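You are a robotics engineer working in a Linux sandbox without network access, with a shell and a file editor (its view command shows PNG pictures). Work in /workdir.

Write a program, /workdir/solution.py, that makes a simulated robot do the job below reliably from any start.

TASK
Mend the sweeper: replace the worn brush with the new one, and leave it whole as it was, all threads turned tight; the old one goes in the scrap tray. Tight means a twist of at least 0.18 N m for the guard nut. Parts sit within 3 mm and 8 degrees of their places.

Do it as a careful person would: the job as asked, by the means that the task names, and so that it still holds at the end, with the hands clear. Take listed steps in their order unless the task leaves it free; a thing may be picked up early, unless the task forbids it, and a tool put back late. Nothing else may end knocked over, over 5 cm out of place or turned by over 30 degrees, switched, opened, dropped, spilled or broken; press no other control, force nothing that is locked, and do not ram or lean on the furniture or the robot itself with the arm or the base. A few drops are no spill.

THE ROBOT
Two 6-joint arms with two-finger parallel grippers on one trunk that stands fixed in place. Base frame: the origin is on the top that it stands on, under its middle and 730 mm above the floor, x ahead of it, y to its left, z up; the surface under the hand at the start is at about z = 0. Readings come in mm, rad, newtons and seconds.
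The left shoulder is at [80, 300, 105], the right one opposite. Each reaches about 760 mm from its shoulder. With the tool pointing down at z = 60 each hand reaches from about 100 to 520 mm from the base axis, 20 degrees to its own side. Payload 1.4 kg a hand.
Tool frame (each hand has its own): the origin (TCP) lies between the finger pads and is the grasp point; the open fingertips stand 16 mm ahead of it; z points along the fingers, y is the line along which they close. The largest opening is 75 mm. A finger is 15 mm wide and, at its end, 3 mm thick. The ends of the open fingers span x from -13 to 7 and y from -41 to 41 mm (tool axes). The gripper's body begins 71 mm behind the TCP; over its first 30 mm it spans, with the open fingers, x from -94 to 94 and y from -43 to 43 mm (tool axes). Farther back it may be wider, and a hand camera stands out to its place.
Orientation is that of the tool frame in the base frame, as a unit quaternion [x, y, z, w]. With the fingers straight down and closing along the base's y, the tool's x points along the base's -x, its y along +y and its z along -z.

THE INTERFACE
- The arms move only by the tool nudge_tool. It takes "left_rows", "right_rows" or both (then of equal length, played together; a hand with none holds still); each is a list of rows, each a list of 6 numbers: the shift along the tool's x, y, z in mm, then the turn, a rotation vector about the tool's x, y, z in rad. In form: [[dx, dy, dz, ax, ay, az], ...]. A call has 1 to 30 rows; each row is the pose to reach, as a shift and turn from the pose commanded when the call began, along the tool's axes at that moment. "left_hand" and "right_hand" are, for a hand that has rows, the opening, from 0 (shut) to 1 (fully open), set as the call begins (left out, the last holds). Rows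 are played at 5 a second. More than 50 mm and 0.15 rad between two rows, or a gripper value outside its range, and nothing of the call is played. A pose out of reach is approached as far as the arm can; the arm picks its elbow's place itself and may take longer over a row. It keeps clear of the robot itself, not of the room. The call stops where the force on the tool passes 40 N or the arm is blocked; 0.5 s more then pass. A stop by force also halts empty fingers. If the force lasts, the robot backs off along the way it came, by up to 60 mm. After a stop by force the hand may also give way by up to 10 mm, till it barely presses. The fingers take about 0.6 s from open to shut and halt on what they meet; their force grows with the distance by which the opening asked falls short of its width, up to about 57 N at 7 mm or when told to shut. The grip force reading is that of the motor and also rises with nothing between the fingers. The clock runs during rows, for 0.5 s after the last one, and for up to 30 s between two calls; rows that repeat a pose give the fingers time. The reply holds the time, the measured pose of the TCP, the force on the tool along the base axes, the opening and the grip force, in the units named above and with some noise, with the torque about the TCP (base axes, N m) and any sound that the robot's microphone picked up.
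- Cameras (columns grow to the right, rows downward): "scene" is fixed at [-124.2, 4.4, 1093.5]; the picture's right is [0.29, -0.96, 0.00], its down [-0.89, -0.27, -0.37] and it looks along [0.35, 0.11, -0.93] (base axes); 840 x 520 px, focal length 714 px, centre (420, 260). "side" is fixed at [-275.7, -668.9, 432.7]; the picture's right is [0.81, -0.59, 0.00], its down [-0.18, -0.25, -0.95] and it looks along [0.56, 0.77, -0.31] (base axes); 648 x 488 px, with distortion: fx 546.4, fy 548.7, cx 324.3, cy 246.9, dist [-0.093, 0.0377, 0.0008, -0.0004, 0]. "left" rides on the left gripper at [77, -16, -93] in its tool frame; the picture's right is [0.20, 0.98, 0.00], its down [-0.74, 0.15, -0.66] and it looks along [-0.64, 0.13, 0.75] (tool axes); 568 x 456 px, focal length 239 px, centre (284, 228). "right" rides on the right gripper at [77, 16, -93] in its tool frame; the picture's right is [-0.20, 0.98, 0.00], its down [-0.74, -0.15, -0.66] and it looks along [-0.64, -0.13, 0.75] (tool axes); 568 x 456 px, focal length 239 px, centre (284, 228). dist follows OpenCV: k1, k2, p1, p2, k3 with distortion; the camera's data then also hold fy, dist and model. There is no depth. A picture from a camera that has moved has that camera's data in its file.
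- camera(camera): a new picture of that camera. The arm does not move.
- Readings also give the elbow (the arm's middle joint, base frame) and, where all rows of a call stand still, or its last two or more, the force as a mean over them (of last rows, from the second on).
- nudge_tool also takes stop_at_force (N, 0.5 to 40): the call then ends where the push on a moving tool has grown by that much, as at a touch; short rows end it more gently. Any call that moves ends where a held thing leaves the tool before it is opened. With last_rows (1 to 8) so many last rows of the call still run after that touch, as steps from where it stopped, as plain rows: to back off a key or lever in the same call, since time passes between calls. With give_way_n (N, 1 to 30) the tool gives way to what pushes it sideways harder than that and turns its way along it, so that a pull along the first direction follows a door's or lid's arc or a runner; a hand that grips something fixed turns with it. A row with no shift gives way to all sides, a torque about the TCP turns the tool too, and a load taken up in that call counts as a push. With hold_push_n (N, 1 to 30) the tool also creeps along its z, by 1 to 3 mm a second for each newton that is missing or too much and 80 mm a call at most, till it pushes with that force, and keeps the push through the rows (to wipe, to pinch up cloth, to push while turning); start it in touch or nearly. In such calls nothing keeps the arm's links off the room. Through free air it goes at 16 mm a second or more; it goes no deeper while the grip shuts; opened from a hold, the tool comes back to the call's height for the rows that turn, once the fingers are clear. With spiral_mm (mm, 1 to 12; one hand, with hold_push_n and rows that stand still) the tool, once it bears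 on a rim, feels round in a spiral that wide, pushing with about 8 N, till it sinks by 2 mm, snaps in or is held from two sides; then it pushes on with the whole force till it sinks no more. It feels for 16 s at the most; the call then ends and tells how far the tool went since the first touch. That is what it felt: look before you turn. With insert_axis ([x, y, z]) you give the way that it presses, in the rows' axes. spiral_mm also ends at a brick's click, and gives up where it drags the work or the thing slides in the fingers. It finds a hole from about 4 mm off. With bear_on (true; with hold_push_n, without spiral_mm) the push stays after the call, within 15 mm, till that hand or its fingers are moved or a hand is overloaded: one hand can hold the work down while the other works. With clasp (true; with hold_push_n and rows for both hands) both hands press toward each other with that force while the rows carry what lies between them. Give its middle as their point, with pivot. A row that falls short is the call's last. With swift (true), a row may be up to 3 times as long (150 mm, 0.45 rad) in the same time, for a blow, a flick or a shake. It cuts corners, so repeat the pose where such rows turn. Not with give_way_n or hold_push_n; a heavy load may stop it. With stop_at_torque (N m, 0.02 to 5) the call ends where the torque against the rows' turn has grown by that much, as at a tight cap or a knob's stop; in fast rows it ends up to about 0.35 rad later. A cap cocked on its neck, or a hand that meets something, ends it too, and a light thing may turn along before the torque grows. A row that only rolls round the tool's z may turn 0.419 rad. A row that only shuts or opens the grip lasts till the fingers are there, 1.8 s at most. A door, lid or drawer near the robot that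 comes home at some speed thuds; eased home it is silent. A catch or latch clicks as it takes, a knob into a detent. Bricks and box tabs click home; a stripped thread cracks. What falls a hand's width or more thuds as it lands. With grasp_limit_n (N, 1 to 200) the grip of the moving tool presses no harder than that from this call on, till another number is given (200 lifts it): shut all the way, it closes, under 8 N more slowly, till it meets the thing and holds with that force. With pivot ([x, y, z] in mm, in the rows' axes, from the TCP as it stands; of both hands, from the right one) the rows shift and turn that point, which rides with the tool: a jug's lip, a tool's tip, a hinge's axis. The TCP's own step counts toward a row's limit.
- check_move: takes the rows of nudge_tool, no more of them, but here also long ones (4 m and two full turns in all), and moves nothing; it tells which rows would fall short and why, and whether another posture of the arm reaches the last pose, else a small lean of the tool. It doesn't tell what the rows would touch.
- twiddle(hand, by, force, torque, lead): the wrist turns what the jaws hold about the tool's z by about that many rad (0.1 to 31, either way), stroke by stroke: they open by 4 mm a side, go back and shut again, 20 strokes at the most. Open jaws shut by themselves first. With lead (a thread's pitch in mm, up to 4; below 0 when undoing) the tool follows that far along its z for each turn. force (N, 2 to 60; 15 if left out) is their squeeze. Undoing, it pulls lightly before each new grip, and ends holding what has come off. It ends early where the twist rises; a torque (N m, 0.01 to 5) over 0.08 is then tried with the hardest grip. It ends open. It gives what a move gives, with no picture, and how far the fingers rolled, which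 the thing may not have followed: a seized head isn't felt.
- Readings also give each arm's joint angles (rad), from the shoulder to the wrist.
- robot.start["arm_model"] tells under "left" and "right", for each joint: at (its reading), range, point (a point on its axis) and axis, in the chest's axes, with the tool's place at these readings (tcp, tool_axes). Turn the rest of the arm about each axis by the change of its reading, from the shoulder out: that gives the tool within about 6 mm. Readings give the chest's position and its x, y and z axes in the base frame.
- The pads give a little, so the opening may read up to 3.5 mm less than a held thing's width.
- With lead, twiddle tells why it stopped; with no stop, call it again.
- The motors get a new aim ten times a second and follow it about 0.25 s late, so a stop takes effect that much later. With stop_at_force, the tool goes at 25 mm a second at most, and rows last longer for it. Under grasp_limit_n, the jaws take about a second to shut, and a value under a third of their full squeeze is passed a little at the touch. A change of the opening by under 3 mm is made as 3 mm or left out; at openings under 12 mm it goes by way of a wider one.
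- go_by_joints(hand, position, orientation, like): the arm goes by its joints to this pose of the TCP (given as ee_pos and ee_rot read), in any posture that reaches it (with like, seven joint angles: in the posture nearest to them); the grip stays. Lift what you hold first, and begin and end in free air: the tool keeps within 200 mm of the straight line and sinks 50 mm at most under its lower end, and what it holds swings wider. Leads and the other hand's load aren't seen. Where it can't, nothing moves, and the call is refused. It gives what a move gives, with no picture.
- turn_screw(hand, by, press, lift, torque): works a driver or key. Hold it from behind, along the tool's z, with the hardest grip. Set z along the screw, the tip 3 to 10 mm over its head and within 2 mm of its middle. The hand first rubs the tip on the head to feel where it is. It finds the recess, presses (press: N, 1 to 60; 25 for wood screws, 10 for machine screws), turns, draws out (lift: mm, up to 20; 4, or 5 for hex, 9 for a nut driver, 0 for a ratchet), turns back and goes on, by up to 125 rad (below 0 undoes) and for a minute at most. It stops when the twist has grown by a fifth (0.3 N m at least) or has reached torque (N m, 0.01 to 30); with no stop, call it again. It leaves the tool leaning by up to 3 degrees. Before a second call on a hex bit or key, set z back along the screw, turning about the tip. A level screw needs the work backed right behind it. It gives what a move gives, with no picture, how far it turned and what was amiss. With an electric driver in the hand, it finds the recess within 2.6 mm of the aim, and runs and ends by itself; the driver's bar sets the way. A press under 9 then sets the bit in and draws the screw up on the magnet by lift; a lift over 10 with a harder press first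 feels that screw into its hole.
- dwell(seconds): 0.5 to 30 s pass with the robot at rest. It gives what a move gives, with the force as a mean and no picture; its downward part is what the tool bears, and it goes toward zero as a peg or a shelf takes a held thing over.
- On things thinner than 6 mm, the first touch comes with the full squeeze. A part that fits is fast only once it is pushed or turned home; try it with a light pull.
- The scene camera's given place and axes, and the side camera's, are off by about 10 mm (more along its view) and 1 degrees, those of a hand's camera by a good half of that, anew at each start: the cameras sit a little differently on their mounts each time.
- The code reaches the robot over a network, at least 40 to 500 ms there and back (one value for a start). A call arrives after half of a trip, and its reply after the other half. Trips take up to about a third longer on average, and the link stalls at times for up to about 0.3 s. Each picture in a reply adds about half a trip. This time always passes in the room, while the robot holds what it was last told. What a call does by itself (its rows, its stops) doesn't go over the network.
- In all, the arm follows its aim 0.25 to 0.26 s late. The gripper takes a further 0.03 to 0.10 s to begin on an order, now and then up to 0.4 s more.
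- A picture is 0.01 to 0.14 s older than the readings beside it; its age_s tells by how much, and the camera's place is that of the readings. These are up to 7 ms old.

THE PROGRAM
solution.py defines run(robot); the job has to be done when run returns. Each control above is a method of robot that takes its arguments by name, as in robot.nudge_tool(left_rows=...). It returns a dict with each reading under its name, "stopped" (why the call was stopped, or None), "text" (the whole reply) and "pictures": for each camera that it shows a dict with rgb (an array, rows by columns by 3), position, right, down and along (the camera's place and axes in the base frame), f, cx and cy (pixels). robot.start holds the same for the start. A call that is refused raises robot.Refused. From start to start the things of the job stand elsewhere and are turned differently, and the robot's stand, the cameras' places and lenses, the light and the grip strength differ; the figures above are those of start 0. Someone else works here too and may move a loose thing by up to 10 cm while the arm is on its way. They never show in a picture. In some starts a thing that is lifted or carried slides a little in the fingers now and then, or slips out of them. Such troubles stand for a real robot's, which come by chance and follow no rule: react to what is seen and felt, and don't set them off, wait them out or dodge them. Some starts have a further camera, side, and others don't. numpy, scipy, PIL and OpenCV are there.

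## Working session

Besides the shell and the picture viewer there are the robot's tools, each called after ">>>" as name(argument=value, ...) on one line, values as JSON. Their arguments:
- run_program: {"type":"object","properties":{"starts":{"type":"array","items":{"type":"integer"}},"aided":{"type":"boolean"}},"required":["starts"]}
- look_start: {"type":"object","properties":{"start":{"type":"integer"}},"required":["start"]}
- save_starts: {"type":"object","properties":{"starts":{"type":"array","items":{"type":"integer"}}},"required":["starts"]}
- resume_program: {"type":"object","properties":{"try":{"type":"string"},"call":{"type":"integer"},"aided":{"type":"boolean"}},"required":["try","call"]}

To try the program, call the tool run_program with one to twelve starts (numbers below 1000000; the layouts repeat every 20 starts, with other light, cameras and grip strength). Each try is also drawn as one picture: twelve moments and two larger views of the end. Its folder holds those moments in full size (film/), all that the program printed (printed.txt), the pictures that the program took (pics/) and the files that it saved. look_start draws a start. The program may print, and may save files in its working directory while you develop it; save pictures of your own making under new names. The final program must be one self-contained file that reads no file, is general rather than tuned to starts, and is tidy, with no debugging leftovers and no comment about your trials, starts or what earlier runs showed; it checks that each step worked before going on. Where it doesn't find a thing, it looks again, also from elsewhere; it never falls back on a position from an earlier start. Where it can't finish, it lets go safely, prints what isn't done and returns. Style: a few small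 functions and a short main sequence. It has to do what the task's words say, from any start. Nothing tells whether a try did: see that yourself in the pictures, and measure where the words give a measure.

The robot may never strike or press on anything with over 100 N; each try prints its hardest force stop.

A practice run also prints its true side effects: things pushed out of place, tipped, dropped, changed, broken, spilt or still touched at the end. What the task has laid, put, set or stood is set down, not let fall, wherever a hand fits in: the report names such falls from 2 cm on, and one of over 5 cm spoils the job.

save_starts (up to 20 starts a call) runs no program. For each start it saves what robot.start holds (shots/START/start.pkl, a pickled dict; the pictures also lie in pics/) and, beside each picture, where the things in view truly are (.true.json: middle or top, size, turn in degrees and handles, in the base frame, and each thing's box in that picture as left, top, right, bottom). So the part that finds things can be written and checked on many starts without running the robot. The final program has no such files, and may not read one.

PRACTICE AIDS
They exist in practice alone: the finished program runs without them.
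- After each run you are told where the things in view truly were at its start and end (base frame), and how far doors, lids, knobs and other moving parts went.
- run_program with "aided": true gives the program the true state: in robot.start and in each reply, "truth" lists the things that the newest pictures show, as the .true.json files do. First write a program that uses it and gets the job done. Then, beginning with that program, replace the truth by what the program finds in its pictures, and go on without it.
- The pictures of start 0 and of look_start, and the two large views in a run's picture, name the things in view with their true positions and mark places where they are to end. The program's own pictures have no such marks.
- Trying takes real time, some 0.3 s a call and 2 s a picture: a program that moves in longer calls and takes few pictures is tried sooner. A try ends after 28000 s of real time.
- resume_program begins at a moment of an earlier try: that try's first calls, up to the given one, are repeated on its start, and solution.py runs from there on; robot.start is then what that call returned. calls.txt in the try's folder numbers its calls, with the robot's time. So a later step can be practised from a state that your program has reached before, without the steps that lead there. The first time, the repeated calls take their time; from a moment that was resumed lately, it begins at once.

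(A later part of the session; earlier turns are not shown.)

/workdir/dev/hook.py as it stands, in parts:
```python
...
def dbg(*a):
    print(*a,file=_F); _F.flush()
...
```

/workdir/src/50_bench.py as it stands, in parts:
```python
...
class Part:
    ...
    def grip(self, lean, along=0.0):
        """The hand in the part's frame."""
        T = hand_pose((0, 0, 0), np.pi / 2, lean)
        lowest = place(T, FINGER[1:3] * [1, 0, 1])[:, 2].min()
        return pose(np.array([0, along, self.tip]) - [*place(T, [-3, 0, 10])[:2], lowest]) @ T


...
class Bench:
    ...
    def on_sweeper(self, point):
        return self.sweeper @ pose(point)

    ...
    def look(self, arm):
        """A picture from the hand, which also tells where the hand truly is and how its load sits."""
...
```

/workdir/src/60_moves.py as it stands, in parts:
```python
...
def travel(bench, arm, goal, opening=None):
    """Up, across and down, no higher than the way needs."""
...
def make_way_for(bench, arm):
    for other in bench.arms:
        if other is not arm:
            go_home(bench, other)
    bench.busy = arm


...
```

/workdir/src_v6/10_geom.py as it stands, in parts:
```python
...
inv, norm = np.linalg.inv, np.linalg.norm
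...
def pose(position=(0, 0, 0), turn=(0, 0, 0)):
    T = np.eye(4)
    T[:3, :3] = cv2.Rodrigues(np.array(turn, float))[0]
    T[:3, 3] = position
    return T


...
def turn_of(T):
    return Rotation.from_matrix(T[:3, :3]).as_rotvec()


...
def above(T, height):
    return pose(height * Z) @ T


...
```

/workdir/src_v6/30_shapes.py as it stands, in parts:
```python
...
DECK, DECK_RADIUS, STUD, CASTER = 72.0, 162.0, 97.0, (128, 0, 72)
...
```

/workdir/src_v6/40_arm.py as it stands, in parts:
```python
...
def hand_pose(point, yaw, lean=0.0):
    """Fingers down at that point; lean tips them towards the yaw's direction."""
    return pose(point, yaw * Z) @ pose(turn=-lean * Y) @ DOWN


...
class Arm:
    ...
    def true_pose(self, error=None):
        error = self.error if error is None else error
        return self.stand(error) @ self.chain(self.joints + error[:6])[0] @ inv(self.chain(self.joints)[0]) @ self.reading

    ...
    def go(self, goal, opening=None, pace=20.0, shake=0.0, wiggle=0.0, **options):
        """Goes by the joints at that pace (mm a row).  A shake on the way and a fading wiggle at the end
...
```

```bash
cd /workdir; cat dev/tr.sh; for s in 114 116; do echo == $s; grep -n -E "seat|hover|TROUBLE|SLID|held|STATE|grip " runs/018_start$s/dbg.txt | awk '/STATE put in the new/{f=1} f' | cut -c1-170 | head -70; done
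```

```text
#!/bin/bash
# usage: tr.sh run_dir pattern nlines
grep -v '^  \[' $1/dbg.txt | awk -v p="$2" '$0~p{f=1} f' | grep -E "TROUBLE|STATE|TRUE|^grip|^pick|^held|^hover|^seat|locate|^look|refit.*True" | awk '/^look/{l=$2; at=$0; sub(/.* at /,"",at); h=$3; next} /locate.*False/{printf "(%s%s) ", l,h; next} {print l h": "$0}' | cut -c1-190 | head -$3
== 114
443:STATE put in the new brush 211
444:grip guard [(np.float64(1.03), 'r', '[-0.  -5.5 13.4] [-119.3  119.3   15.7]')]
464:held 207 0.87 [-0.1 -0.8 -1.6] [ 0.1  0.5 -0.7]
476:hover guard [-0.5 -0.3 19.9] [-0.5  0.2  0.5]
482:hover guard [-0.1 -0.1 24.2] [-0.3 -0.1  0.6]
488:hover guard [-0.1  0.1 22.2] [-0.3 -0.   0.7]
494:hover guard [-1.3  0.6 24.1] [-0.2  0.1  0.5]
501:seat down 5 [0. 0. 0.] guard [ 1.1 -1.1 16.6] [-0.5 -0.5  0.4] [0.1 0.4 1. ]
507:hover guard [ 2.3 -1.4 25.5] [-0.1 -0.3  0.3]
513:hover guard [-2.   0.4 18.6] [-0.4  0.4  0.7]
519:hover guard [ 0.7 -0.2 24.8] [-0.2 -0.   0.4]
525:hover guard [-0.6  0.3 22.1] [-0.4  0.2  0.9]
532:seat down 6.5 [0. 0. 0.] guard [ 1.4 -1.1 16.7] [-0.1 -0.6  0.6] [-0.6 -1.3 -1.3]
538:hover guard [ 0.8  1.2 25.7] [ 0.1 -0.4  0.5]
544:hover guard [-0.7 -0.  22.4] [-0.4 -0.   0.5]
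550:hover guard [-0.1  0.3 22.7] [-0.2 -0.2  0.6]
556:hover guard [ 1.2 -1.2 22.6] [-0.3 -0.1  0.5]
563:seat down 6.5 [2. 0. 0.] guard [ 3.2  2.1 18.1] [ 0.5 -1.   0.4] [ 0.8 -0.1  2.1]
569:hover guard [ 1.6  0.4 22.3] [-0.  -0.4  0.8]
575:hover guard [-0.9 -0.3 22.4] [-0.4 -0.1  0.5]
581:hover guard [-0.   0.6 25.1] [ 0.1 -0.2  0.6]
587:hover guard [-1.3  0.  21.2] [-0.4  0.   0.6]
594:seat down 6.5 [-2. -0. -0.] guard [-1.5  0.3 16.6] [ 0.3 -0.5  0.7] [ 0.3 -0.3  1.5]
600:hover guard [-0.2 -2.4 21.9] [-0.4  0.2  0.4]
606:hover guard [-0.2  0.2 26.3] [-0.1 -0.1  0.7]
612:hover guard [-0.6  1.1 22.1] [-0.3  0.   0.7]
618:hover guard [ 1.3 -0.2 21.6] [-0.3 -0.   0.6]
625:seat down 6.5 [0. 2. 0.] guard [ 0.6 -0.7 16.5] [-0.7 -0.9  0.4] [-1.8 -1.2 -0.3]
631:hover guard [-0.1 -0.3 24.2] [-0.1 -0.2  0.4]
638:seat down 6.5 [-0. -2. -0.] guard [ 1.7 -1.1 17. ] [-0.1 -1.1  0.6] [0.7 0.  1.8]
657:TROUBLE 301 the guard didn't go into its place
658:grip guard [(np.float64(1.03), 'r', '[-0.  -5.5 13.4] [-119.3  119.3   15.7]')]
679:held 212 0.9 [-0.1  0.7 -0.6] [ 0.8 -0.2 -0.2]
691:hover guard [-1.6 -2.  20.8] [-0.9  0.8  0.1]
697:hover guard [ 0.7 -0.4 18.8] [-1.2  0.9  0.1]
703:hover guard [ 0.4 -0.5 25.8] [-0.9  0.5  0. ]
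709:hover guard [-0.   0.2 24.3] [-0.7  0.3  0.3]
716:seat down 5 [0. 0. 0.] guard [ 0.2 -0.8 11.3] [-0.9  0.4  0.2] [0.8 0.2 0. ]
721:seat home guard [ 0.3 -0.5 -0. ] [-0.8 -0.1  0.2] [ 0.  -0.3  1.5]
729:STATE put the guard back 334
730:grip right nut [(np.float64(1.06), 'r', '[-0.  -5.5 12.9] [-119.3  119.3   15.7]')]
751:held 43 0.96 [-0.   2.7  0.6] [ 0.6  0.4 -0.2]
763:hover right nut [ 2.2 -1.9  6.3] [-0.7 -0.4  0.2]
769:hover right nut [ 0.5 -1.8  6.4] [-1.  -0.5  0.3]
775:hover right nut [ 0.8 -1.4  8.9] [-0.8 -0.4 -0. ]
781:hover right nut [-0.9  0.9  7.6] [-0.7 -0.5  0.3]
788:seat down 5 [0. 0. 0.] right nut [ 0.5 -0.3  0.1] [-0.6 -0.4  0.2] [-0.4  0.2 -0.4]
793:seat home right nut [ 0.5 -0.3  0.1] [-0.5 -0.4 -0.1] [ 0.5 -0.4  2.3]
936:TROUBLE 447 the right nut didn't stay where it was put
984:STATE screw the right nut tight 467
985:grip left nut [(np.float64(1.02), 'r', '[-0.  -6.2 12.7] [-116.4  116.4   20.5]')]
1005:held 46 0.96 [ 0.  -0.6 -0.8] [ 0.5  0.2 -0.2]
1017:hover left nut [-0.9  1.1  7.7] [-0.5 -0.2  0.3]
1023:hover left nut [ 0.4 -1.1  7.7] [-0.8 -0.1  0.2]
1029:hover left nut [-0.2  0.5  9.8] [-0.5 -0.2  0.3]
1036:seat down 5 [0. 0. 0.] left nut [ 0.6 -0.1  0.7] [ 0.  -0.   0.1] [-0.3 -0.3 -0.1]
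1041:seat home left nut [ 0.6 -0.3  0.9] [ 0.3  0.1 -0. ] [-1.6 -0.6 -0.3]
1185:STATE screw the left nut tight 572
== 116
443:STATE put in the new brush 209
444:grip guard [(np.float64(1.04), 'r', '[-0.  -5.5 13.4] [-119.3  119.3   15.7]')]
464:held 222 0.92 [-0.   0.9 -0.8] [ 0.6 -0.1 -0.6]
476:hover guard [-1.6 -1.2 21.2] [-0.7  0.4  0.9]
482:hover guard [ 0.3 -1.3 24.1] [-0.6  0.2  0.7]
488:hover guard [-0.6  0.5 24.9] [-0.3  0.3  0.7]
494:hover guard [ 0.8 -0.1 19.2] [-0.8  0.7  0.7]
501:seat down 5 [0. 0. 0.] guard [ 0.2 -0.7 17.1] [-0.6  0.   0.5] [-0.3 -0.5  0.2]
507:hover guard [-1.1  0.6 24. ] [-0.5  0.5  1. ]
513:hover guard [-1.6 -0.3 24.1] [-0.7  0.6  1. ]
519:hover guard [ 1.2 -1.9 20.7] [-1.1  0.4  0.7]
525:hover guard [-0.4 -0.8 23.4] [-0.8  0.3  0.7]
532:seat down 6.5 [0. 0. 0.] guard [ 0.9 -0.1 17.3] [-0.6 -0.   0.4] [-0.2 -0.6  0.7]
538:hover guard [-0.3  0.3 24.6] [-0.7  0.4  0.8]
544:hover guard [ 0.3 -1.1 23.1] [-0.9  0.5  0.8]
550:hover guard [-1.5  1.4 23.1] [-0.7  0.5  1. ]
556:hover guard [ 1.8  0.6 21.7] [-0.9  0.3  0.7]
563:seat down 6.5 [2. 0. 0.] guard [ 1.5 -1.2 16.9] [-0.8  0.1  0.5] [0.2 1.1 1.2]
569:hover guard [ 0.7  0.2 23.5] [-0.7  0.6  0.5]
575:hover guard [-1.6 -1.6 24.2] [-1.   0.5  0.5]
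581:hover guard [-1.2 -0.  23.8] [-0.7  0.5  1.2]
587:hover guard [ 0.2  0.  22.4] [-0.7  0.5  0.6]
594:seat down 6.5 [-2. -0. -0.] guard [-1.8  0.6 17.7] [-0.1  0.2  0.9] [ 0.1 -1.   0.9]
600:hover guard [ 1.1 -1.7 20.4] [-1.1  0.6  0.5]
606:hover guard [-1.  -0.5 23.1] [-1.   0.6  0.8]
612:hover guard [-0.3 -0.8 22.8] [-1.1  0.6  0.7]
618:hover guard [ 0.8  1.5 25.1] [-0.6  0.5  0.6]
625:seat down 6.5 [0. 2. 0.] guard [-0.3  2.3 18. ] [-0.3 -0.   0.8] [-0.9 -1.  -0.4]
631:hover guard [ 1.8 -0.6 23.5] [-0.8  0.6  0.5]
637:hover guard [-0.3 -1.3 23. ] [-0.8  0.5  0.7]
643:hover guard [-0.4  0.7 23. ] [-0.7  0.4  0.8]
649:hover guard [-1.4  1.2 22.3] [-0.6  0.6  0.8]
656:seat down 6.5 [-0. -2. -0.] guard [ 0.1 -3.4 18. ] [-0.6 -0.1  0.8] [-0.9  0.7  0.4]
675:TROUBLE 305 the guard didn't go into its place
676:grip guard [(np.float64(1.04), 'r', '[-0.  -5.5 13.4] [-119.3  119.3   15.7]')]
697:held 220 0.92 [-0.1  0.2  0.1] [ 0.4  0.1 -0.1]
709:hover guard [-0.2 -1.1 21.3] [-0.8  0.1  0.3]
715:hover guard [-0.4 -0.7 22. ] [-1.   0.3  0.2]
722:seat down 5 [0. 0. 0.] guard [-0.1 -0.4 13.8] [-0.8  0.3  0.2] [-0.4 -2.2 -1.8]
727:seat home guard [0.  0.6 0.6] [-0.1  0.1  0. ] [ 0.  -1.1  1.5]
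735:STATE put the guard back 334
736:grip right nut [(np.float64(1.06), 'r', '[-0.  -5.5 12.9] [-119.3  119.3   15.7]')]
757:held 45 0.98 [-0.   1.2 -0.3] [ 0.1  0.1 -0.2]
769:hover right nut [ 1.  -1.   6.9] [-0.5 -0.3  0.2]
775:hover right nut [0.8 1.1 8.5] [-0.2 -0.4  0.3]
781:hover right nut [-0.7 -2.1  7.9] [-0.6 -0.3  0.3]
787:hover right nut [-0.1  1.4  9.3] [ 0.1 -0.1  0.4]
794:seat down 5 [0. 0. 0.] right nut [ 0.1  0.1 -0.3] [ 0.1 -0.2  0.2] [0.8 0.3 1.2]
799:seat home right nut [-0.   0.1 -0.4] [ 0.3 -0.2  0.2] [-0.1 -1.6  2.3]
943:STATE screw the right nut tight 448
944:grip left nut [(np.float64(1.0), 'l', '[-0.  -5.5 12.9] [-119.3  119.3   15.7]')]
966:held 43 0.93 [ 0.1  0.7 -0.3] [0.1 0.4 0.1]
978:hover left nut [0.1 0.9 7.1] [-0.1 -0.5 -0. ]
985:seat down 5 [0. 0. 0.] left nut [-0.2 -0.2 -0.1] [-0.   0.2 -0.1] [ 0.7 -2.1  3. ]
990:seat home left nut [-0.2 -0.1 -0.1] [ 0.2 -0.1 -0.4] [-0.3 -0.8  3.5]
1134:STATE screw the left nut tight 557
```

```bash
cd /workdir; cat > dev/seatstat.py <<'EOF'
import re,glob,sys,numpy as np
name=sys.argv[1]; pat=sys.argv[2]
num=lambda s:[float(x) for x in re.findall(r'-?\d+\.?\d*(?:e-?\d+)?',s)]
for r in sorted(glob.glob(f'runs/{pat}/dbg.txt')):
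    held=None; hov=[]; out=[]
    for l in open(r):
        if l.startswith('held'): held=num(l)[2:]; hov=[]; n=0
        if l.startswith('hover '+name): hov.append(num(l))
        if l.startswith('seat down') and name in l: n+=1; last=num(l.split(name)[1])
        if l.startswith('seat home '+name): out.append(f'ok n={n} heldyaw {held[5]:.1f} hovyaw {np.mean([h[5] for h in hov]):.2f} tilt {np.mean([h[3] for h in hov]):.1f} {np.mean([h[4] for h in hov]):.1f} home {num(l.split(name)[1])[:6]}')
        if l.startswith('TROUBLE') and name in l and 'go into' in l: out.append(f'FAIL heldyaw {held[5]:.1f} hovyaw {np.mean([h[5] for h in hov]):.2f}')
    print(r[5:-8],' | '.join(out))
EOF
python dev/seatstat.py guard '01[278]*'
```

```text
012_start40 
012_start41 
012_start42 
012_start43 
012_start44 
012_start45 FAIL heldyaw -0.3 hovyaw 0.31
012_start46 
012_start47 
012_start49 
012_start50 
012_start52 
012_start59 
017_start100 ok n=1 heldyaw -0.4 hovyaw 0.00 tilt -0.1 0.1 home [0.4, -0.9, 0.7, 0.0, -0.2, -0.0]
017_start101 ok n=1 heldyaw -0.3 hovyaw 0.20 tilt -0.4 0.1 home [0.3, -0.1, 0.1, -0.3, -0.4, -0.0]
017_start102 ok n=3 heldyaw 0.2 hovyaw 0.10 tilt -0.9 0.2 home [0.8, 0.1, -0.2, -0.5, 0.3, 0.0]
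017_start103 ok n=1 heldyaw 0.1 hovyaw -0.12 tilt 0.6 0.6 home [0.9, -0.1, -0.2, 0.6, -0.2, -0.0]
017_start104 ok n=1 heldyaw -0.3 hovyaw 0.28 tilt -0.4 0.6 home [0.3, 0.3, -0.1, -0.3, -0.0, 0.1]
017_start105 ok n=1 heldyaw -0.4 hovyaw 0.33 tilt -0.3 0.3 home [0.2, -0.7, -0.0, -0.4, -0.4, 0.3]
017_start106 
017_start107 ok n=1 heldyaw -0.2 hovyaw 0.23 tilt -0.5 0.4 home [0.6, -0.5, -0.1, -0.3, -0.2, 0.1]
017_start108 ok n=1 heldyaw -0.5 hovyaw 0.60 tilt -0.7 0.4 home [0.1, -0.8, 0.1, -0.6, -0.2, 0.3]
017_start109 ok n=1 heldyaw 0.3 hovyaw 0.00 tilt 0.8 -0.1 home [0.1, 0.1, -0.1, 0.6, -0.4, -0.1]
017_start110 ok n=1 heldyaw 0.3 hovyaw -0.10 tilt -0.2 0.7 home [-0.1, -0.5, 0.5, -0.1, -0.4, -0.2]
017_start111 ok n=2 heldyaw -0.5 hovyaw 0.56 tilt -0.8 0.6 home [0.1, -0.8, -0.2, -0.7, -0.2, 0.3]
018_start112 ok n=1 heldyaw 0.0 hovyaw 0.15 tilt -0.5 0.6 home [0.4, -0.4, -0.4, -0.4, 0.0, 0.2]
018_start113 ok n=1 heldyaw 0.3 hovyaw -0.25 tilt -0.7 0.2 home [0.1, 0.5, -0.1, 0.1, 0.0, -0.1]
018_start114 FAIL heldyaw -0.7 hovyaw 0.57 | ok n=1 heldyaw -0.2 hovyaw 0.12 tilt -0.9 0.6 home [0.3, -0.5, -0.0, -0.8, -0.1, 0.2]
018_start115 ok n=1 heldyaw -0.4 hovyaw 0.58 tilt -0.2 0.2 home [0.2, -0.6, 0.9, -0.1, -0.6, 0.4]
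018_start116 FAIL heldyaw -0.6 hovyaw 0.75 | ok n=1 heldyaw -0.1 hovyaw 0.25 tilt -0.9 0.2 home [0.0, 0.6, 0.6, -0.1, 0.1, 0.0]
018_start117 ok n=1 heldyaw -0.4 hovyaw 0.38 tilt -0.3 0.6 home [0.6, -0.4, -0.3, -0.3, 0.1, 0.2]
018_start118 ok n=1 heldyaw -0.1 hovyaw 0.28 tilt -0.5 0.0 home [0.1, -1.1, 0.4, -0.2, -0.4, 0.3]
018_start119 ok n=1 heldyaw 0.4 hovyaw 0.00 tilt -0.4 0.2 home [0.5, -0.2, 0.3, -0.1, -0.2, 0.1]
018_start126 ok n=1 heldyaw -0.3 hovyaw 0.40 tilt -0.4 0.5 home [0.1, -1.1, -0.3, -0.9, -0.1, 0.2]
018_start129 ok n=1 heldyaw 0.5 hovyaw -0.53 tilt 0.2 0.4 home [0.3, 0.0, -0.2, -0.0, 0.1, -0.3]
018_start130 ok n=1 heldyaw 0.3 hovyaw -0.15 tilt -0.6 0.3 home [0.5, -0.1, -0.1, -0.6, -0.3, -0.2]
018_start146 ok n=1 heldyaw -0.4 hovyaw 0.15 tilt -0.7 0.2 home [0.4, 0.1, -0.2, -0.3, -0.3, 0.0]
```

```bash
cd /workdir; cat src/10_geom.py; cat > dev/exp_stop.py <<'EOF'

def dev_steps(b, steps):
    def d6(A, B): return f'{(A[:3,3]-B[:3,3]).round(1)} {np.degrees(turn_of(A @ inv(B))).round(2)}'
    def exp(bench):
        arm = bench.right
        make_way_for(bench, arm)
        P = bench.on_sweeper((-100, 0, DECK + 45)) @ hand_pose((0, 0, 0), np.pi / 2, np.radians(15))
        travel(bench, arm, P, 40)
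        bench.look(arm)
        for i in range(8):
            arm.go(P, wiggle=1); print('free   ', d6(arm.aim, arm.reading))
            arm.go(P, wiggle=1); print('free   ', d6(arm.aim, arm.reading))
            arm.go(above(P, 10) @ pose(turn=(0.1 if i % 2 else -0.1) * Z)); arm.go(P)
            for k in range(2):
                before = arm.aim
                t = arm.go(above(arm.true_pose(), -40) if i < 4 else above(P, -40), pace=2, stop_at_force=4)
                print('  stop', t, d6(before, arm.reading))
            arm.grip(40); print('  still', d6(arm.aim, arm.reading))
        arm.go(P)
    return [steps[0], ('exp', exp)]
EOF
dev/mk.sh dev/exp_stop.py
```

```text
from itertools import product

import cv2
import numpy as np
from scipy.ndimage import map_coordinates
from scipy.spatial.transform import Rotation

inv, norm = np.linalg.inv, np.linalg.norm
X, Y, Z = np.eye(3)


# ---------------------------------------------------------------- poses (4 x 4 matrices, mm)

def pose(position=(0, 0, 0), turn=(0, 0, 0)):
    T = np.eye(4)
    T[:3, :3] = cv2.Rodrigues(np.array(turn, float))[0]
    T[:3, 3] = position
    return T


def frame(position, axes):
    return pose(position, Rotation.from_matrix(axes).as_rotvec())


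def turn_of(T):
    return Rotation.from_matrix(T[:3, :3]).as_rotvec()


def yaw_of(T):
    return np.arctan2(-T[0, 1], T[1, 1])


def upright(T):
    return pose(T[:3, 3], yaw_of(T) * Z)


def place(T, points):
    return np.asarray(points, float) @ T[:3, :3].T + T[:3, 3]


def above(T, height):
    return pose(height * Z) @ T


def apart(A, B):
    """The distance between two poses as seen from above."""
    return norm((A - B)[:2, 3])


def unit(v):
    return v / np.maximum(norm(v, axis=-1, keepdims=True), 1e-9)
```

>>> run_program(starts=[114], aided=true)

```text
start 114: the program ran to its end; ended at 151 s after 73 calls; force stops 0; side effects: none; picture: runs/019_start114/film.png
truly, at the start (base frame, mm): brush middle [223.0, -350.0, 25.0], turned -120.0 degrees; brush guard middle [400.0, -60.0, 77.0], turned -90.0 degrees; guard nut middle [400.0, 37.0, 87.0], turned -90.0 degrees; guard nut middle [400.0, -157.0, 87.0], turned -90.0 degrees; worn brush middle [400.0, -60.0, 67.0], turned -90.0 degrees; scrap tray top [310.0, 260.0, 4.0], turned -90.0 degrees; right drive wheel middle [368.0, -202.0, 67.0], turned to -0.0 degrees (shut 0.0, open 360.0); scrap tray middle [310.0, 260.0, 15.0], turned -90.0 degrees; service leaflet middle [600.0, 315.0, 133.0], turned -85.0 degrees; brush holder middle [222.0, -349.0, 13.0], turned -30.0 degrees; left drive wheel middle [368.0, 82.0, 67.0], turned to -0.0 degrees (shut 0.0, open 360.0); upturned sweeper middle [400.0, -60.0, 49.0], turned -90.0 degrees
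truly, at the end (base frame, mm): brush middle [223.0, -350.0, 25.0], turned -120.0 degrees; brush guard middle [400.0, -60.0, 77.0], turned -90.0 degrees; guard nut middle [400.0, 37.0, 87.0], turned -90.0 degrees; guard nut middle [400.0, -157.0, 87.0], turned -90.0 degrees; worn brush middle [401.0, -60.0, 66.0], turned -90.0 degrees; scrap tray top [310.0, 260.0, 4.0], turned -90.0 degrees; brush holder middle [222.0, -349.0, 13.0], turned -30.0 degrees; scrap tray middle [310.0, 260.0, 15.0], turned -90.0 degrees; right drive wheel middle [368.0, -202.0, 67.0], turned to -0.0 degrees (shut 0.0, open 360.0); left drive wheel middle [368.0, 82.0, 67.0], turned to -0.0 degrees (shut 0.0, open 360.0); upturned sweeper middle [400.0, -60.0, 49.0], turned -90.0 degrees; service leaflet middle [600.0, 315.0, 133.0], turned -85.0 degrees
truly, parts that move: right drive wheel turns from 0 (shut) to 360 (open) degrees: -0 at the start, -0 to -0 on the way, -0 at the end; left drive wheel turns from 0 (shut) to 360 (open) degrees: -0 at the start, -0 to -0 on the way, -0 at the end
free    [-0.2  0.5  1.9] [ 0.23 -0.21 -0.02]
free    [-0.2  0.2  0.8] [0.31 0.03 0.02]
  stop True [-0.9 -1.6 27.6] [-0.18  0.41 -0.33]
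  stop True [ 0.3 -0.3 -0.1] [-0.07  0.09 -0.07]
  still [-0.  0. -0.] [-0.  0. -0.]
free    [1.5 1.  2.5] [ 0.4  -0.5  -0.31]
free    [0.2 0.5 1.7] [ 0.22 -0.37 -0.05]
  stop True [-0.7  1.  27.9] [ 0.24 -0.41  0.19]
  stop True [0.1 0.2 0. ] [ 0.23 -0.26  0.04]
  still [ 0. -0.  0.] [-0. -0. -0.]
free    [-1.5 -0.5  2.6] [ 0.31 -0.13 -0.01]
free    [-1.4 -0.6  2.1] [ 0.24 -0.04 -0.08]
  stop True [-2.3 -3.5 27.4] [-0.09  0.48 -0.24]
  stop True [ 0.2 -0.1  0.1] [-0.16 -0.16 -0.03]
  still [0. 0. 0.] [-0.  0. -0.]
free    [0.  0.3 2. ] [ 0.56 -0.36 -0.13]
free    [0.1 1.2 1.6] [ 0.38 -0.4   0.11]
  stop True [-2.1  0.2 27.7] [ 0.06 -0.24  0.14]
  stop True [-0.3 -0.3  0. ] [ 0.08 -0.08 -0.01]
  still [0.2 0.1 0.1] [ 0.32 -0.16 -0.02]
free    [1.3 0.2 2.7] [ 0.64 -0.47  0.02]
free    [0.6 0.6 3.6] [ 0.72 -0.52 -0.15]
  stop True [-0.5 -1.5 27.8] [ 0.07 -0.03 -0.16]
  stop True [0.5 0.2 0.1] [ 0.08 -0.08 -0.01]
  still [0. 0. 0.] [-0. -0. -0.]
free    [0.2 0.6 1.1] [ 0.4  -0.23  0.06]
free    [1.5 1.4 0.8] [ 0.48 -0.36  0.37]
  stop True [ 0.5  1.5 26.9] [ 0.4  -0.14  0.56]
  stop True [-0.7 -0.4  0.8] [-0.01  0.01 -0.08]
  still [-0.2 -0.1 -0. ] [-0.16  0.03 -0.16]
free    [-1.2 -1.   1.8] [-0.01 -0.24 -0.36]
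free    [-1.5 -1.2  2. ] [-0.26  0.01 -0.4 ]
  stop True [-0.7 -1.4 27.6] [-0.42  0.18 -0.37]
  stop True [-0.6 -0.8 -0.4] [-0.25  0.25 -0.04]
  still [0.5 0.2 0.3] [ 0.25 -0.28  0.2 ]
free    [-0.4  0.3  3.1] [ 0.97 -0.67  0.24]
free    [-0.6  0.3  2.6] [ 0.81 -0.67  0.23]
  stop True [-2.3 -1.5 28.1] [ 0.48 -0.2   0.39]
  stop True [ 1.2  0.7 -0.2] [-0.01  0.01 -0.08]
  still [-0.4  0.2  0. ] [ 0.01  0.01 -0.08]
The sweeper is mended.
```

```bash
cd /workdir; for s in 114 126 129 130; do echo == $s; n=$(grep -n TROUBLE runs/018_start$s/dbg.txt | tail -1 | cut -d: -f1); sed -n "$((n-12)),$((n+12))p" runs/018_start$s/dbg.txt | cut -c1-330; done
```

```text
== 114
  [440] {'right_rows': '3x[-0.13, 0.67, 0.04, 0.03, -0.0, 0.12]'} t=982.9 p=[394.3, -155.1, 101.6] F=[0.7, -0.2, 1.6] M=[-0.03, 0.04, 0.05] w=24.6 g=54.2 right joints allow a turn about the tool's z of: [2.094, -2.094]
  [441] {'right_rows': '3x[-0.12, 0.67, 0.06, 0.03, -0.0, 0.12]'} t=984.1 p=[394.2, -154.5, 101.8] F=[0.0, -1.0, 1.2] M=[-0.07, 0.03, 0.1] w=24.6 g=53.7 right joints allow a turn about the tool's z of: [1.92, -2.269]
  [442] {'right_rows': '3x[-0.12, 0.68, 0.07, 0.03, -0.0, 0.12]'} t=985.4 p=[394.1, -153.9, 101.5] F=[-0.2, -1.2, 1.3] M=[0.09, 0.02, 0.2] w=24.6 g=53.6 right joints allow a turn about the tool's z of: [1.745, -2.443]
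  [443] {'right_rows': '3x[-0.11, 0.68, 0.08, 0.03, -0.0, 0.12]'} t=986.6 p=[393.9, -153.3, 101.4] F=[-1.1, -0.1, -0.1] M=[0.11, 0.0, 0.31] w=24.6 g=54.3 right joints allow a turn about the tool's z of: [1.745, -2.443]
  [444] {'right_rows': '3x[-0.11, 0.68, 0.1, 0.03, -0.0, 0.12]'} t=987.9 p=[394.0, -152.7, 101.6] F=[-0.2, -2.7, -0.1] M=[0.1, -0.03, 0.42] w=24.6 g=54.4 right joints allow a turn about the tool's z of: [1.571, -2.618]
TIGHT 0.21 [ 0.06  0.02 -0.01  0.04  0.09  0.02  0.05  0.07  0.    0.07  0.05  0.1   0.2   0.31  0.42]
  [445] {'right_hand': 0.59, 'right_rows': '4x[0.0, 0.0, 0.0, 0.0, 0.0, 0.0]'} t=989.5 p=[393.8, -153.2, 101.2] F=[-1.0, -0.5, 0.4] M=[0.03, 0.0, 0.02] w=43.6 g=0.1 right joints allow a turn about the tool's z of: [1.571, -2.618]
  [446] {'right_rows': '5x[-5.15, 0.35, -26.28, 0.0, 0.0, -0.01]'} t=991.2 p=[393.0, -153.1, 123.6] F=[-1.1, -0.8, -0.6] M=[0.07, -0.02, -0.01] w=43.6 g=0.1 right joints allow a turn about the tool's z of: [1.571, -2.618]
  [447] {'camera': 'right'}
look 103 r 208 0.81 surprise [ 0.1  1.6 -0.3] [-0.5 -0.1 -0.8] at [ -7.  -96.3 120.7]
  refit right nut True 67 0.96 [-0.8  2.1 -0.6] [-0.  0. -0.] at [  1.5 -95.5  86.4] [ -0.    0.  -91.9]
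  locate right nut [  1.5 -95.5  86.4] [ -0.    0.  -91.9]
TROUBLE 447 the right nut didn't stay where it was put
  [448] {'right_rows': '1x[-0.12, 0.2, -2.79, 0.0, 0.0, -0.0]'} t=992.3 p=[392.1, -152.4, 126.3] F=[0.0, 0.2, 0.3] M=[0.03, -0.01, -0.02] w=43.6 g=0.0 right joints allow a turn about the tool's z of: [1.571, -2.618]
  [449] {'right_hand': 1.0, 'right_rows': '6x[64.16, -46.38, -67.91, -0.13, 0.01, -0.48]'} t=994.1 p=[309.9, -191.2, 174.9] F=[1.0, 0.8, 1.2] M=[-0.01, -0.05, -0.03] w=74.8 g=0.0 right joints allow a turn about the tool's z of: [2.094, -2.094]
  [450] {'camera': 'right'}
look 104 r 352 0.87 surprise [-3.6 -1.2  1.3] [-0.2 -0.2  0.4] at [ -88.4 -133.8  170.9]
  refit right nut True 64 0.91 [ 1.5 -1.  -0.2] [-0. -0.  0.] at [  0.5 -97.   86.8] [ -0.    0.  -91.9]
  refit right nut False 24 0.34 [ 0.8  1.2 -0.7] [-0.9  0.6 -0. ] at [-109.5  135.2    5.3] [-0.9  0.5  1.2]
  refit right nut False 26 0.57 [-2.9 -3.6  1.3] [12.8 24.1  0.2] at [-122.3 -230.3    7.3] [12.6 24.2  1.4]
  refit right nut True 63 0.9 [ 0.5  0.  -0.1] [-0.  0. -0.] at [  0.5 -97.   86.9] [-0.  0. -0.]
  refit right nut False 38 0.54 [-14.    7.6  -0. ] [-13.5 -18.2  -0.7] at [-24.9 168.7  78. ] [-13.3 -18.3   0.5]
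  refit right nut False 50 0.71 [-0.7 -1.7  5.8] [-0.9  1.5  0. ] at [118.4  -6.7  83.8] [-0.9  1.5  1.2]
  refit right nut False 31 0.44 [-1.2  2.  -2.4] [26.8 -2.4 -0.6] at [ -13.1 -141.3   75.6] [26.9 -2.1  0.6]
  refit right nut False 63 0.9 [-3.9 -6.6 -0. ] [0. 0. 0.] at [-127.7   57.6   78. ] [0.  0.  1.2]
== 126
  [448] {'swift': True, 'stop_at_torque': 0.4, 'left_hand': 0.49, 'left_rows': '14x[-11.27, -1.85, 2.79, -0.87, -0.06, -1.85]'} t=1030.4 p=[399.7, -9.8, 101.5] F=[-1.1, 0.8, -0.5] M=[0.01, -0.01, 0.0] w=36.3 g=0.0 left joints allow a turn about the tool's z of: [3.316, -0.873]
  settle [-1.2 -1.9 -3.4] [-0.3 -2.1 -2. ]
  swing 0.0 [ 1.  -0.1  1.5]
  [449] {'left_hand': 0.23, 'left_rows': '4x[-0.0, 0.0, 0.0, -0.0, -0.0, 0.0]'} t=1032.4 p=[399.6, -9.1, 101.5] F=[-0.3, 2.4, -1.0] M=[-0.26, -0.03, 0.03] w=24.2 g=55.8 left joints allow a turn about the tool's z of: [3.316, -0.873]
  [450] {'left_rows': '3x[1.78, 1.0, 2.06, 0.05, 0.0, 0.11]'} t=1033.6 p=[399.2, -8.6, 101.1] F=[0.6, -0.6, 3.7] M=[-0.06, 0.07, 0.06] w=24.2 g=55.7 left joints allow a turn about the tool's z of: [3.142, -1.047]
  [451] {'left_rows': '3x[0.34, 0.75, 0.14, 0.05, 0.0, 0.11]'} t=1034.8 p=[398.9, -8.2, 100.7] F=[0.4, -1.2, 1.7] M=[0.13, -0.08, 0.09] w=24.2 g=55.2 left joints allow a turn about the tool's z of: [2.967, -1.222]
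  [452] {'left_rows': '3x[0.33, 0.75, 0.12, 0.05, 0.0, 0.11]'} t=1036.0 p=[399.1, -7.2, 100.4] F=[-0.7, -0.6, 1.5] M=[0.01, -0.08, 0.17] w=24.2 g=55.0 left joints allow a turn about the tool's z of: [2.793, -1.222]
  [453] {'left_rows': '3x[0.32, 0.76, 0.1, 0.05, 0.0, 0.11]'} t=1037.2 p=[398.7, -6.8, 100.1] F=[-1.4, -1.4, 3.4] M=[0.03, -0.16, 0.21] w=24.2 g=55.5 left joints allow a turn about the tool's z of: [2.793, -1.396]
  [454] {'left_rows': '3x[0.3, 0.76, 0.08, 0.05, 0.0, 0.11]'} t=1038.5 p=[398.4, -6.1, 99.7] F=[-1.2, -0.9, 3.2] M=[-0.07, -0.19, 0.29] w=24.2 g=55.9 left joints allow a turn about the tool's z of: [2.618, -1.571]
  [455] {'left_rows': '3x[0.29, 0.76, 0.05, 0.05, 0.0, 0.11]'} t=1039.7 p=[398.0, -6.0, 99.6] F=[0.1, 0.9, 4.3] M=[-0.13, 0.06, 0.41] w=24.2 g=55.1 left joints allow a turn about the tool's z of: [2.443, -1.745]
TIGHT 0.04 [0.06 0.09 0.17 0.21 0.29 0.41]
  [456] {'left_hand': 0.59, 'left_rows': '4x[0.0, -0.0, 0.0, -0.0, 0.0, -0.0]'} t=1041.1 p=[398.3, -5.7, 99.8] F=[0.2, -0.1, -0.6] M=[-0.02, 0.0, -0.02] w=44.3 g=0.1 left hand out of reach, approached as far as the arm can: row 1 (row 1: the arm can't take that pose from this posture; short by 0.0 mm and 0.052 rad) left joints a
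TROUBLE 456 the left arm came to the end of its reach
strokes [ 25. -60.  67.]
  [457] {'left_rows': '2x[-11.65, 0.26, -27.02, 0.0, 0.0, -0.0]'} t=1042.2 p=[397.2, -5.4, 121.8] F=[-0.9, 1.3, -0.9] M=[0.03, -0.04, 0.0] w=44.3 g=0.1 left joints allow a turn about the tool's z of: [2.443, -1.571]
  [458] {'left_hand': 0.59, 'left_rows': '4x[0.92, 1.81, -1.85, 0.13, 0.02, 0.29]'} t=1043.7 p=[395.1, -4.9, 122.0] F=[0.8, -1.5, -0.1] M=[0.0, -0.01, 0.0] w=44.3 g=0.0 left joints allow a turn about the tool's z of: [2.094, -1.92]
  [459] {'camera': 'left'}
look 79 l 298 0.87 surprise [-1.8 -0.5 -0.5] [ 0.1 -0.  -0.2] at [ -7.4  99.8 122.9]
strokes [ 25. -60.  67.]
  [460] {'left_rows': '13x[-3.09, -2.81, 10.01, -0.47, -0.04, -1.0]'} t=1047.2 p=[400.0, -9.1, 119.0] F=[-1.9, 0.9, -0.5] M=[-0.05, 0.0, 0.04] w=44.3 g=0.0 left joints allow a turn about the tool's z of: [0.524, -0.698]
  [461] {'camera': 'left'}
look 80 l 238 0.86 surprise [ 1.1 -0.1  0.2] [-0.   0.2  0.6] at [ -7.2  94.9 118. ]
  [462] {'left_rows': '13x[0.66, 6.77, 1.42, 0.47, 0.03, 1.0]'} t=1050.6 p=[396.4, -4.2, 110.2] F=[-0.1, -0.4, -0.1] M=[-0.01, -0.01, 0.06] w=44.3 g=0.0 left joints allow a turn about the tool's z of: [2.094, -1.92]
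  [463] {'camera': 'left'}
look 81 l 274 0.86 surprise [-0.7 -0.8  0. ] [ 0.1 -0.4 -0.3] at [ -6.8 100.9 110.6]
== 129
  [141] {'left_rows': '11x[-0.56, -0.01, -0.37, -0.0, -0.0, 0.0]'} t=380.9 p=[333.3, 40.6, 99.5] F=[-0.2, 0.3, -0.3] M=[0.04, 0.05, 0.02] w=56.8 g=57.7 left joints allow a turn about the tool's z of: [1.222, -2.967]
  [142] {'stop_at_force': 4, 'left_rows': '22x[15.34, 1.11, 40.1, 0.01, 0.02, -0.01]'} t=383.7 p=[336.7, 35.9, 92.3] F=[0.2, 0.2, 0.4] M=[0.0, -0.04, -0.01] w=56.8 g=57.1 left joints allow a turn about the tool's z of: [1.222, -2.967] stopped in row 11 (left hand): the force on the tool changed by as much as was asked; the comma
  lower True [-3.5  4.6  7.4]
  [143] {'stop_at_force': 4, 'left_rows': '19x[11.95, -0.88, 35.02, -0.0, 0.0, -0.0]'} t=385.2 p=[336.7, 35.9, 92.3] F=[-1.0, -0.4, -1.2] M=[-0.05, 0.01, -0.02] w=56.8 g=57.4 left joints allow a turn about the tool's z of: [1.222, -2.967] stopped in row 4 (left hand): the force on the tool changed by as much as was asked; the co
  lower True [0. 0. 0.]
set guard [ 4.5 -4.2 -0.2] [-0.1 -0.1  0.5]
  [144] {'left_hand': 1.0, 'left_rows': '4x[0.0, 0.0, 0.0, -0.0, -0.0, -0.0]'} t=386.9 p=[337.2, 36.2, 92.5] F=[-0.3, -0.7, -0.2] M=[0.0, 0.03, 0.01] w=74.8 g=0.1 left joints allow a turn about the tool's z of: [1.222, -2.967]
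  [145] {'left_rows': '4x[-7.13, 0.5, -19.97, 0.0, -0.0, -0.0]'} t=388.4 p=[336.5, 36.7, 110.2] F=[0.1, -0.3, -0.7] M=[0.0, 0.03, 0.0] w=74.8 g=0.1 left joints allow a turn about the tool's z of: [1.222, -2.967]
  [146] {'camera': 'left'}
look 20 l 181 0.9 surprise [-0.3 -0.6  0. ] [-0.  -0.  -0.3] at [-61.6   3.  106.9]
  refit guard True 258 0.97 [6.9 0.1 0.3] [-0.1 -0.   0.5] at [-54.6  -4.   76.8] [-0.1 -0.   1. ]
  locate guard [-54.6  -4.   76.8] [-0.1 -0.   1. ]
TROUBLE 146 the guard didn't stay where it was put
  [147] {'left_rows': '1x[-4.42, -0.62, -13.09, 0.0, 0.01, -0.0]'} t=389.6 p=[335.5, 37.8, 121.7] F=[-0.7, 2.0, -0.6] M=[0.01, -0.02, -0.05] w=74.8 g=0.1 left joints allow a turn about the tool's z of: [1.222, -2.967]
  [148] {'left_hand': 1.0, 'left_rows': '9x[45.45, -61.39, -65.32, -0.24, 0.08, -0.75]'} t=392.1 p=[275.1, 99.3, 171.4] F=[1.4, -1.0, 0.7] M=[0.01, -0.02, 0.01] w=74.8 g=0.0 left joints allow a turn about the tool's z of: [2.094, -2.094]
  [149] {'camera': 'left'}
look 21 l 239 0.85 surprise [-2.  -0.2  0.1] [-0.1  0.1  0. ] at [-123.5   65.5  168.8]
  refit guard True 254 1.0 [ 0.7 -1.  -0.4] [-0.  -0.  -0.1] at [-53.9  -5.   76.1] [-0.  -0.   0.9]
  refit guard True 257 1.0 [-52.3  -5.5  -2.4] [-0.4 -1.6  0.6] at [-52.3  -5.5  74.1] [-0.4 -1.6  0.6]
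  refit guard True 254 1.0 [-4.2 -1.8 -0.4] [-0.  -0.  -1.8] at [-53.9  -5.   76.1] [-0.  -0.   0.9]
  locate guard [-52.3  -5.5  74.1] [-0.4 -1.6  0.6]
grip guard [(np.float64(0.37), 'l', '[ -0.  -74.5  13.4] [119.3 119.3 -15.7]')]
  [150] {'left_hand': 1.0, 'left_rows': '9x[-139.89, -55.39, 72.34, 0.18, -0.03, 0.77]'} t=395.6 p=[347.7, -42.9, 142.4] F=[0.1, -0.7, 0.8] M=[0.0, 0.02, 0.02] w=74.8 g=0.0 left joints allow a turn about the tool's z of: [1.396, -2.793]
  [151] {'camera': 'left'}
look 22 l 147 0.9 surprise [ 2.5  0.8 -1.3] [ 0.4 -0.1  0.2] at [-51.8 -76.8 139.3]
== 130
grip new brush [(np.float64(0.65), 'r', '[-0.  -4.7 10.4] [-122.   122.    10.7]')]
  [178] {'right_hand': 0.59, 'right_rows': '21x[-165.39, -100.47, 102.06, -0.32, 0.22, -1.68]'} t=471.1 p=[420.0, -378.0, 129.5] F=[-0.8, 0.5, -0.6] M=[0.0, 0.03, 0.04] w=44.0 g=0.1 right joints allow a turn about the tool's z of: [0.873, 0.0]
  [179] {'right_rows': '6x[0.94, -2.68, 46.35, -0.05, -0.02, -0.0]'} t=473.0 p=[421.6, -378.4, 88.0] F=[-0.5, -0.1, 0.8] M=[0.01, 0.0, 0.0] w=44.0 g=0.0 right joints allow a turn about the tool's z of: [4.189, 0.0]
  [180] {'camera': 'right'}
look 31 r 0 0.0 surprise [0. 0. 0.] [-0.  0.  0.] at [  18.1 -318.7   87.3]
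  refit new brush True 121 0.87 [-13.3   6.3   8.7] [4.6 0.3 5.6] at [  -0.5 -310.9   25.3] [-1.1 -0.1 18.2]
  locate new brush [  -0.5 -310.9   25.3] [-1.1 -0.1 18.2]
  [181] {'right_hand': 0.59, 'right_rows': '2x[-7.01, 13.47, -5.35, -0.02, -0.07, -0.11]'} t=474.6 p=[410.1, -374.9, 86.7] F=[1.0, -0.5, 0.6] M=[0.02, -0.02, 0.0] w=44.0 g=0.1 right joints allow a turn about the tool's z of: [4.189, 0.0]
  [182] {'camera': 'right'}
look 32 r 0 0.0 surprise [0. 0. 0.] [-0. -0.  0.] at [   6.8 -315.1   86.6]
  refit new brush True 141 0.87 [-0.7 -0.1  1. ] [-0. -0. -0.] at [  -1.2 -311.2   26.3] [-1.2 -0.1 18.2]
  locate new brush [  -1.2 -311.2   26.3] [-1.2 -0.1 18.2]
TROUBLE 182 the new brush needs another grip
grip new brush [(np.float64(0.41), 'r', '[ 0.   5.5 10.4] [119.3 119.3 -15.7]')]
  [183] {'right_rows': '3x[-2.96, 0.67, -39.95, 0.12, 0.09, -0.0]'} t=477.9 p=[412.8, -374.7, 126.7] F=[1.1, -0.8, 0.8] M=[0.0, 0.01, 0.04] w=44.0 g=0.1 right joints allow a turn about the tool's z of: [4.189, 0.0]
  [184] {'right_hand': 0.59, 'right_rows': '30x[-17.7, 24.08, 1.13, 0.44, 0.08, 2.73]'} t=484.6 p=[383.2, -366.1, 126.8] F=[0.5, 0.3, -0.5] M=[-0.03, -0.03, -0.01] w=44.0 g=0.1 right joints allow a turn about the tool's z of: [1.396, -2.793]
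  [185] {'right_hand': 0.59, 'right_rows': '4x[-10.52, 11.19, 1.81, 0.01, -0.04, 0.37]'} t=486.2 p=[398.4, -366.0, 126.6] F=[0.1, 0.7, 0.2] M=[0.01, -0.02, 0.03] w=44.0 g=0.0 right joints allow a turn about the tool's z of: [0.873, -3.316]
  [186] {'right_rows': '5x[11.86, -0.09, 35.54, -0.0, 0.0, 0.0]'} t=487.9 p=[397.1, -365.6, 89.4] F=[1.0, 0.3, -0.9] M=[0.04, -0.02, 0.02] w=44.0 g=0.1 right joints allow a turn about the tool's z of: [0.873, -3.316]
  [187] {'camera': 'right'}
look 33 r 0 0.0 surprise [0. 0. 0.] [-0. -0.  0.] at [  -2.7 -304.3   88.5]
  refit new brush True 143 0.87 [ 1.4 -1.8  0. ] [ 1.5 -0.  -0.3] at [   0.7 -312.5   26.3] [ 0.4  0.1 17.9]
  locate new brush [   0.7 -312.5   26.3] [ 0.4  0.1 17.9]
  [188] {'right_hand': 0.59, 'right_rows': '1x[-2.61, 1.31, -1.03, 0.0, 0.03, 0.0]'} t=489.5 p=[398.8, -368.9, 94.2] F=[0.7, -0.2, 1.0] M=[0.0, 0.01, 0.02] w=44.0 g=0.0 right joints allow a turn about the tool's z of: [1.047, -3.142]
  [189] {'right_rows': '3x[6.35, -0.07, 20.86, 0.0, -0.0, -0.0]'} t=490.8 p=[400.0, -369.8, 76.2] F=[1.1, 0.2, 0.1] M=[0.02, 0.01, -0.04] w=44.0 g=0.0 right joints allow a turn about the tool's z of: [1.047, -3.142]
  [190] {'right_rows': '11x[0.0, -0.0, -0.0, 0.0, -0.0, 0.0]'} t=493.7 p=[399.0, -368.7, 72.6] F=[0.2, 0.1, 0.6] M=[0.02, -0.01, 0.01] w=44.0 g=0.1 right joints allow a turn about the tool's z of: [1.047, -3.142]
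```

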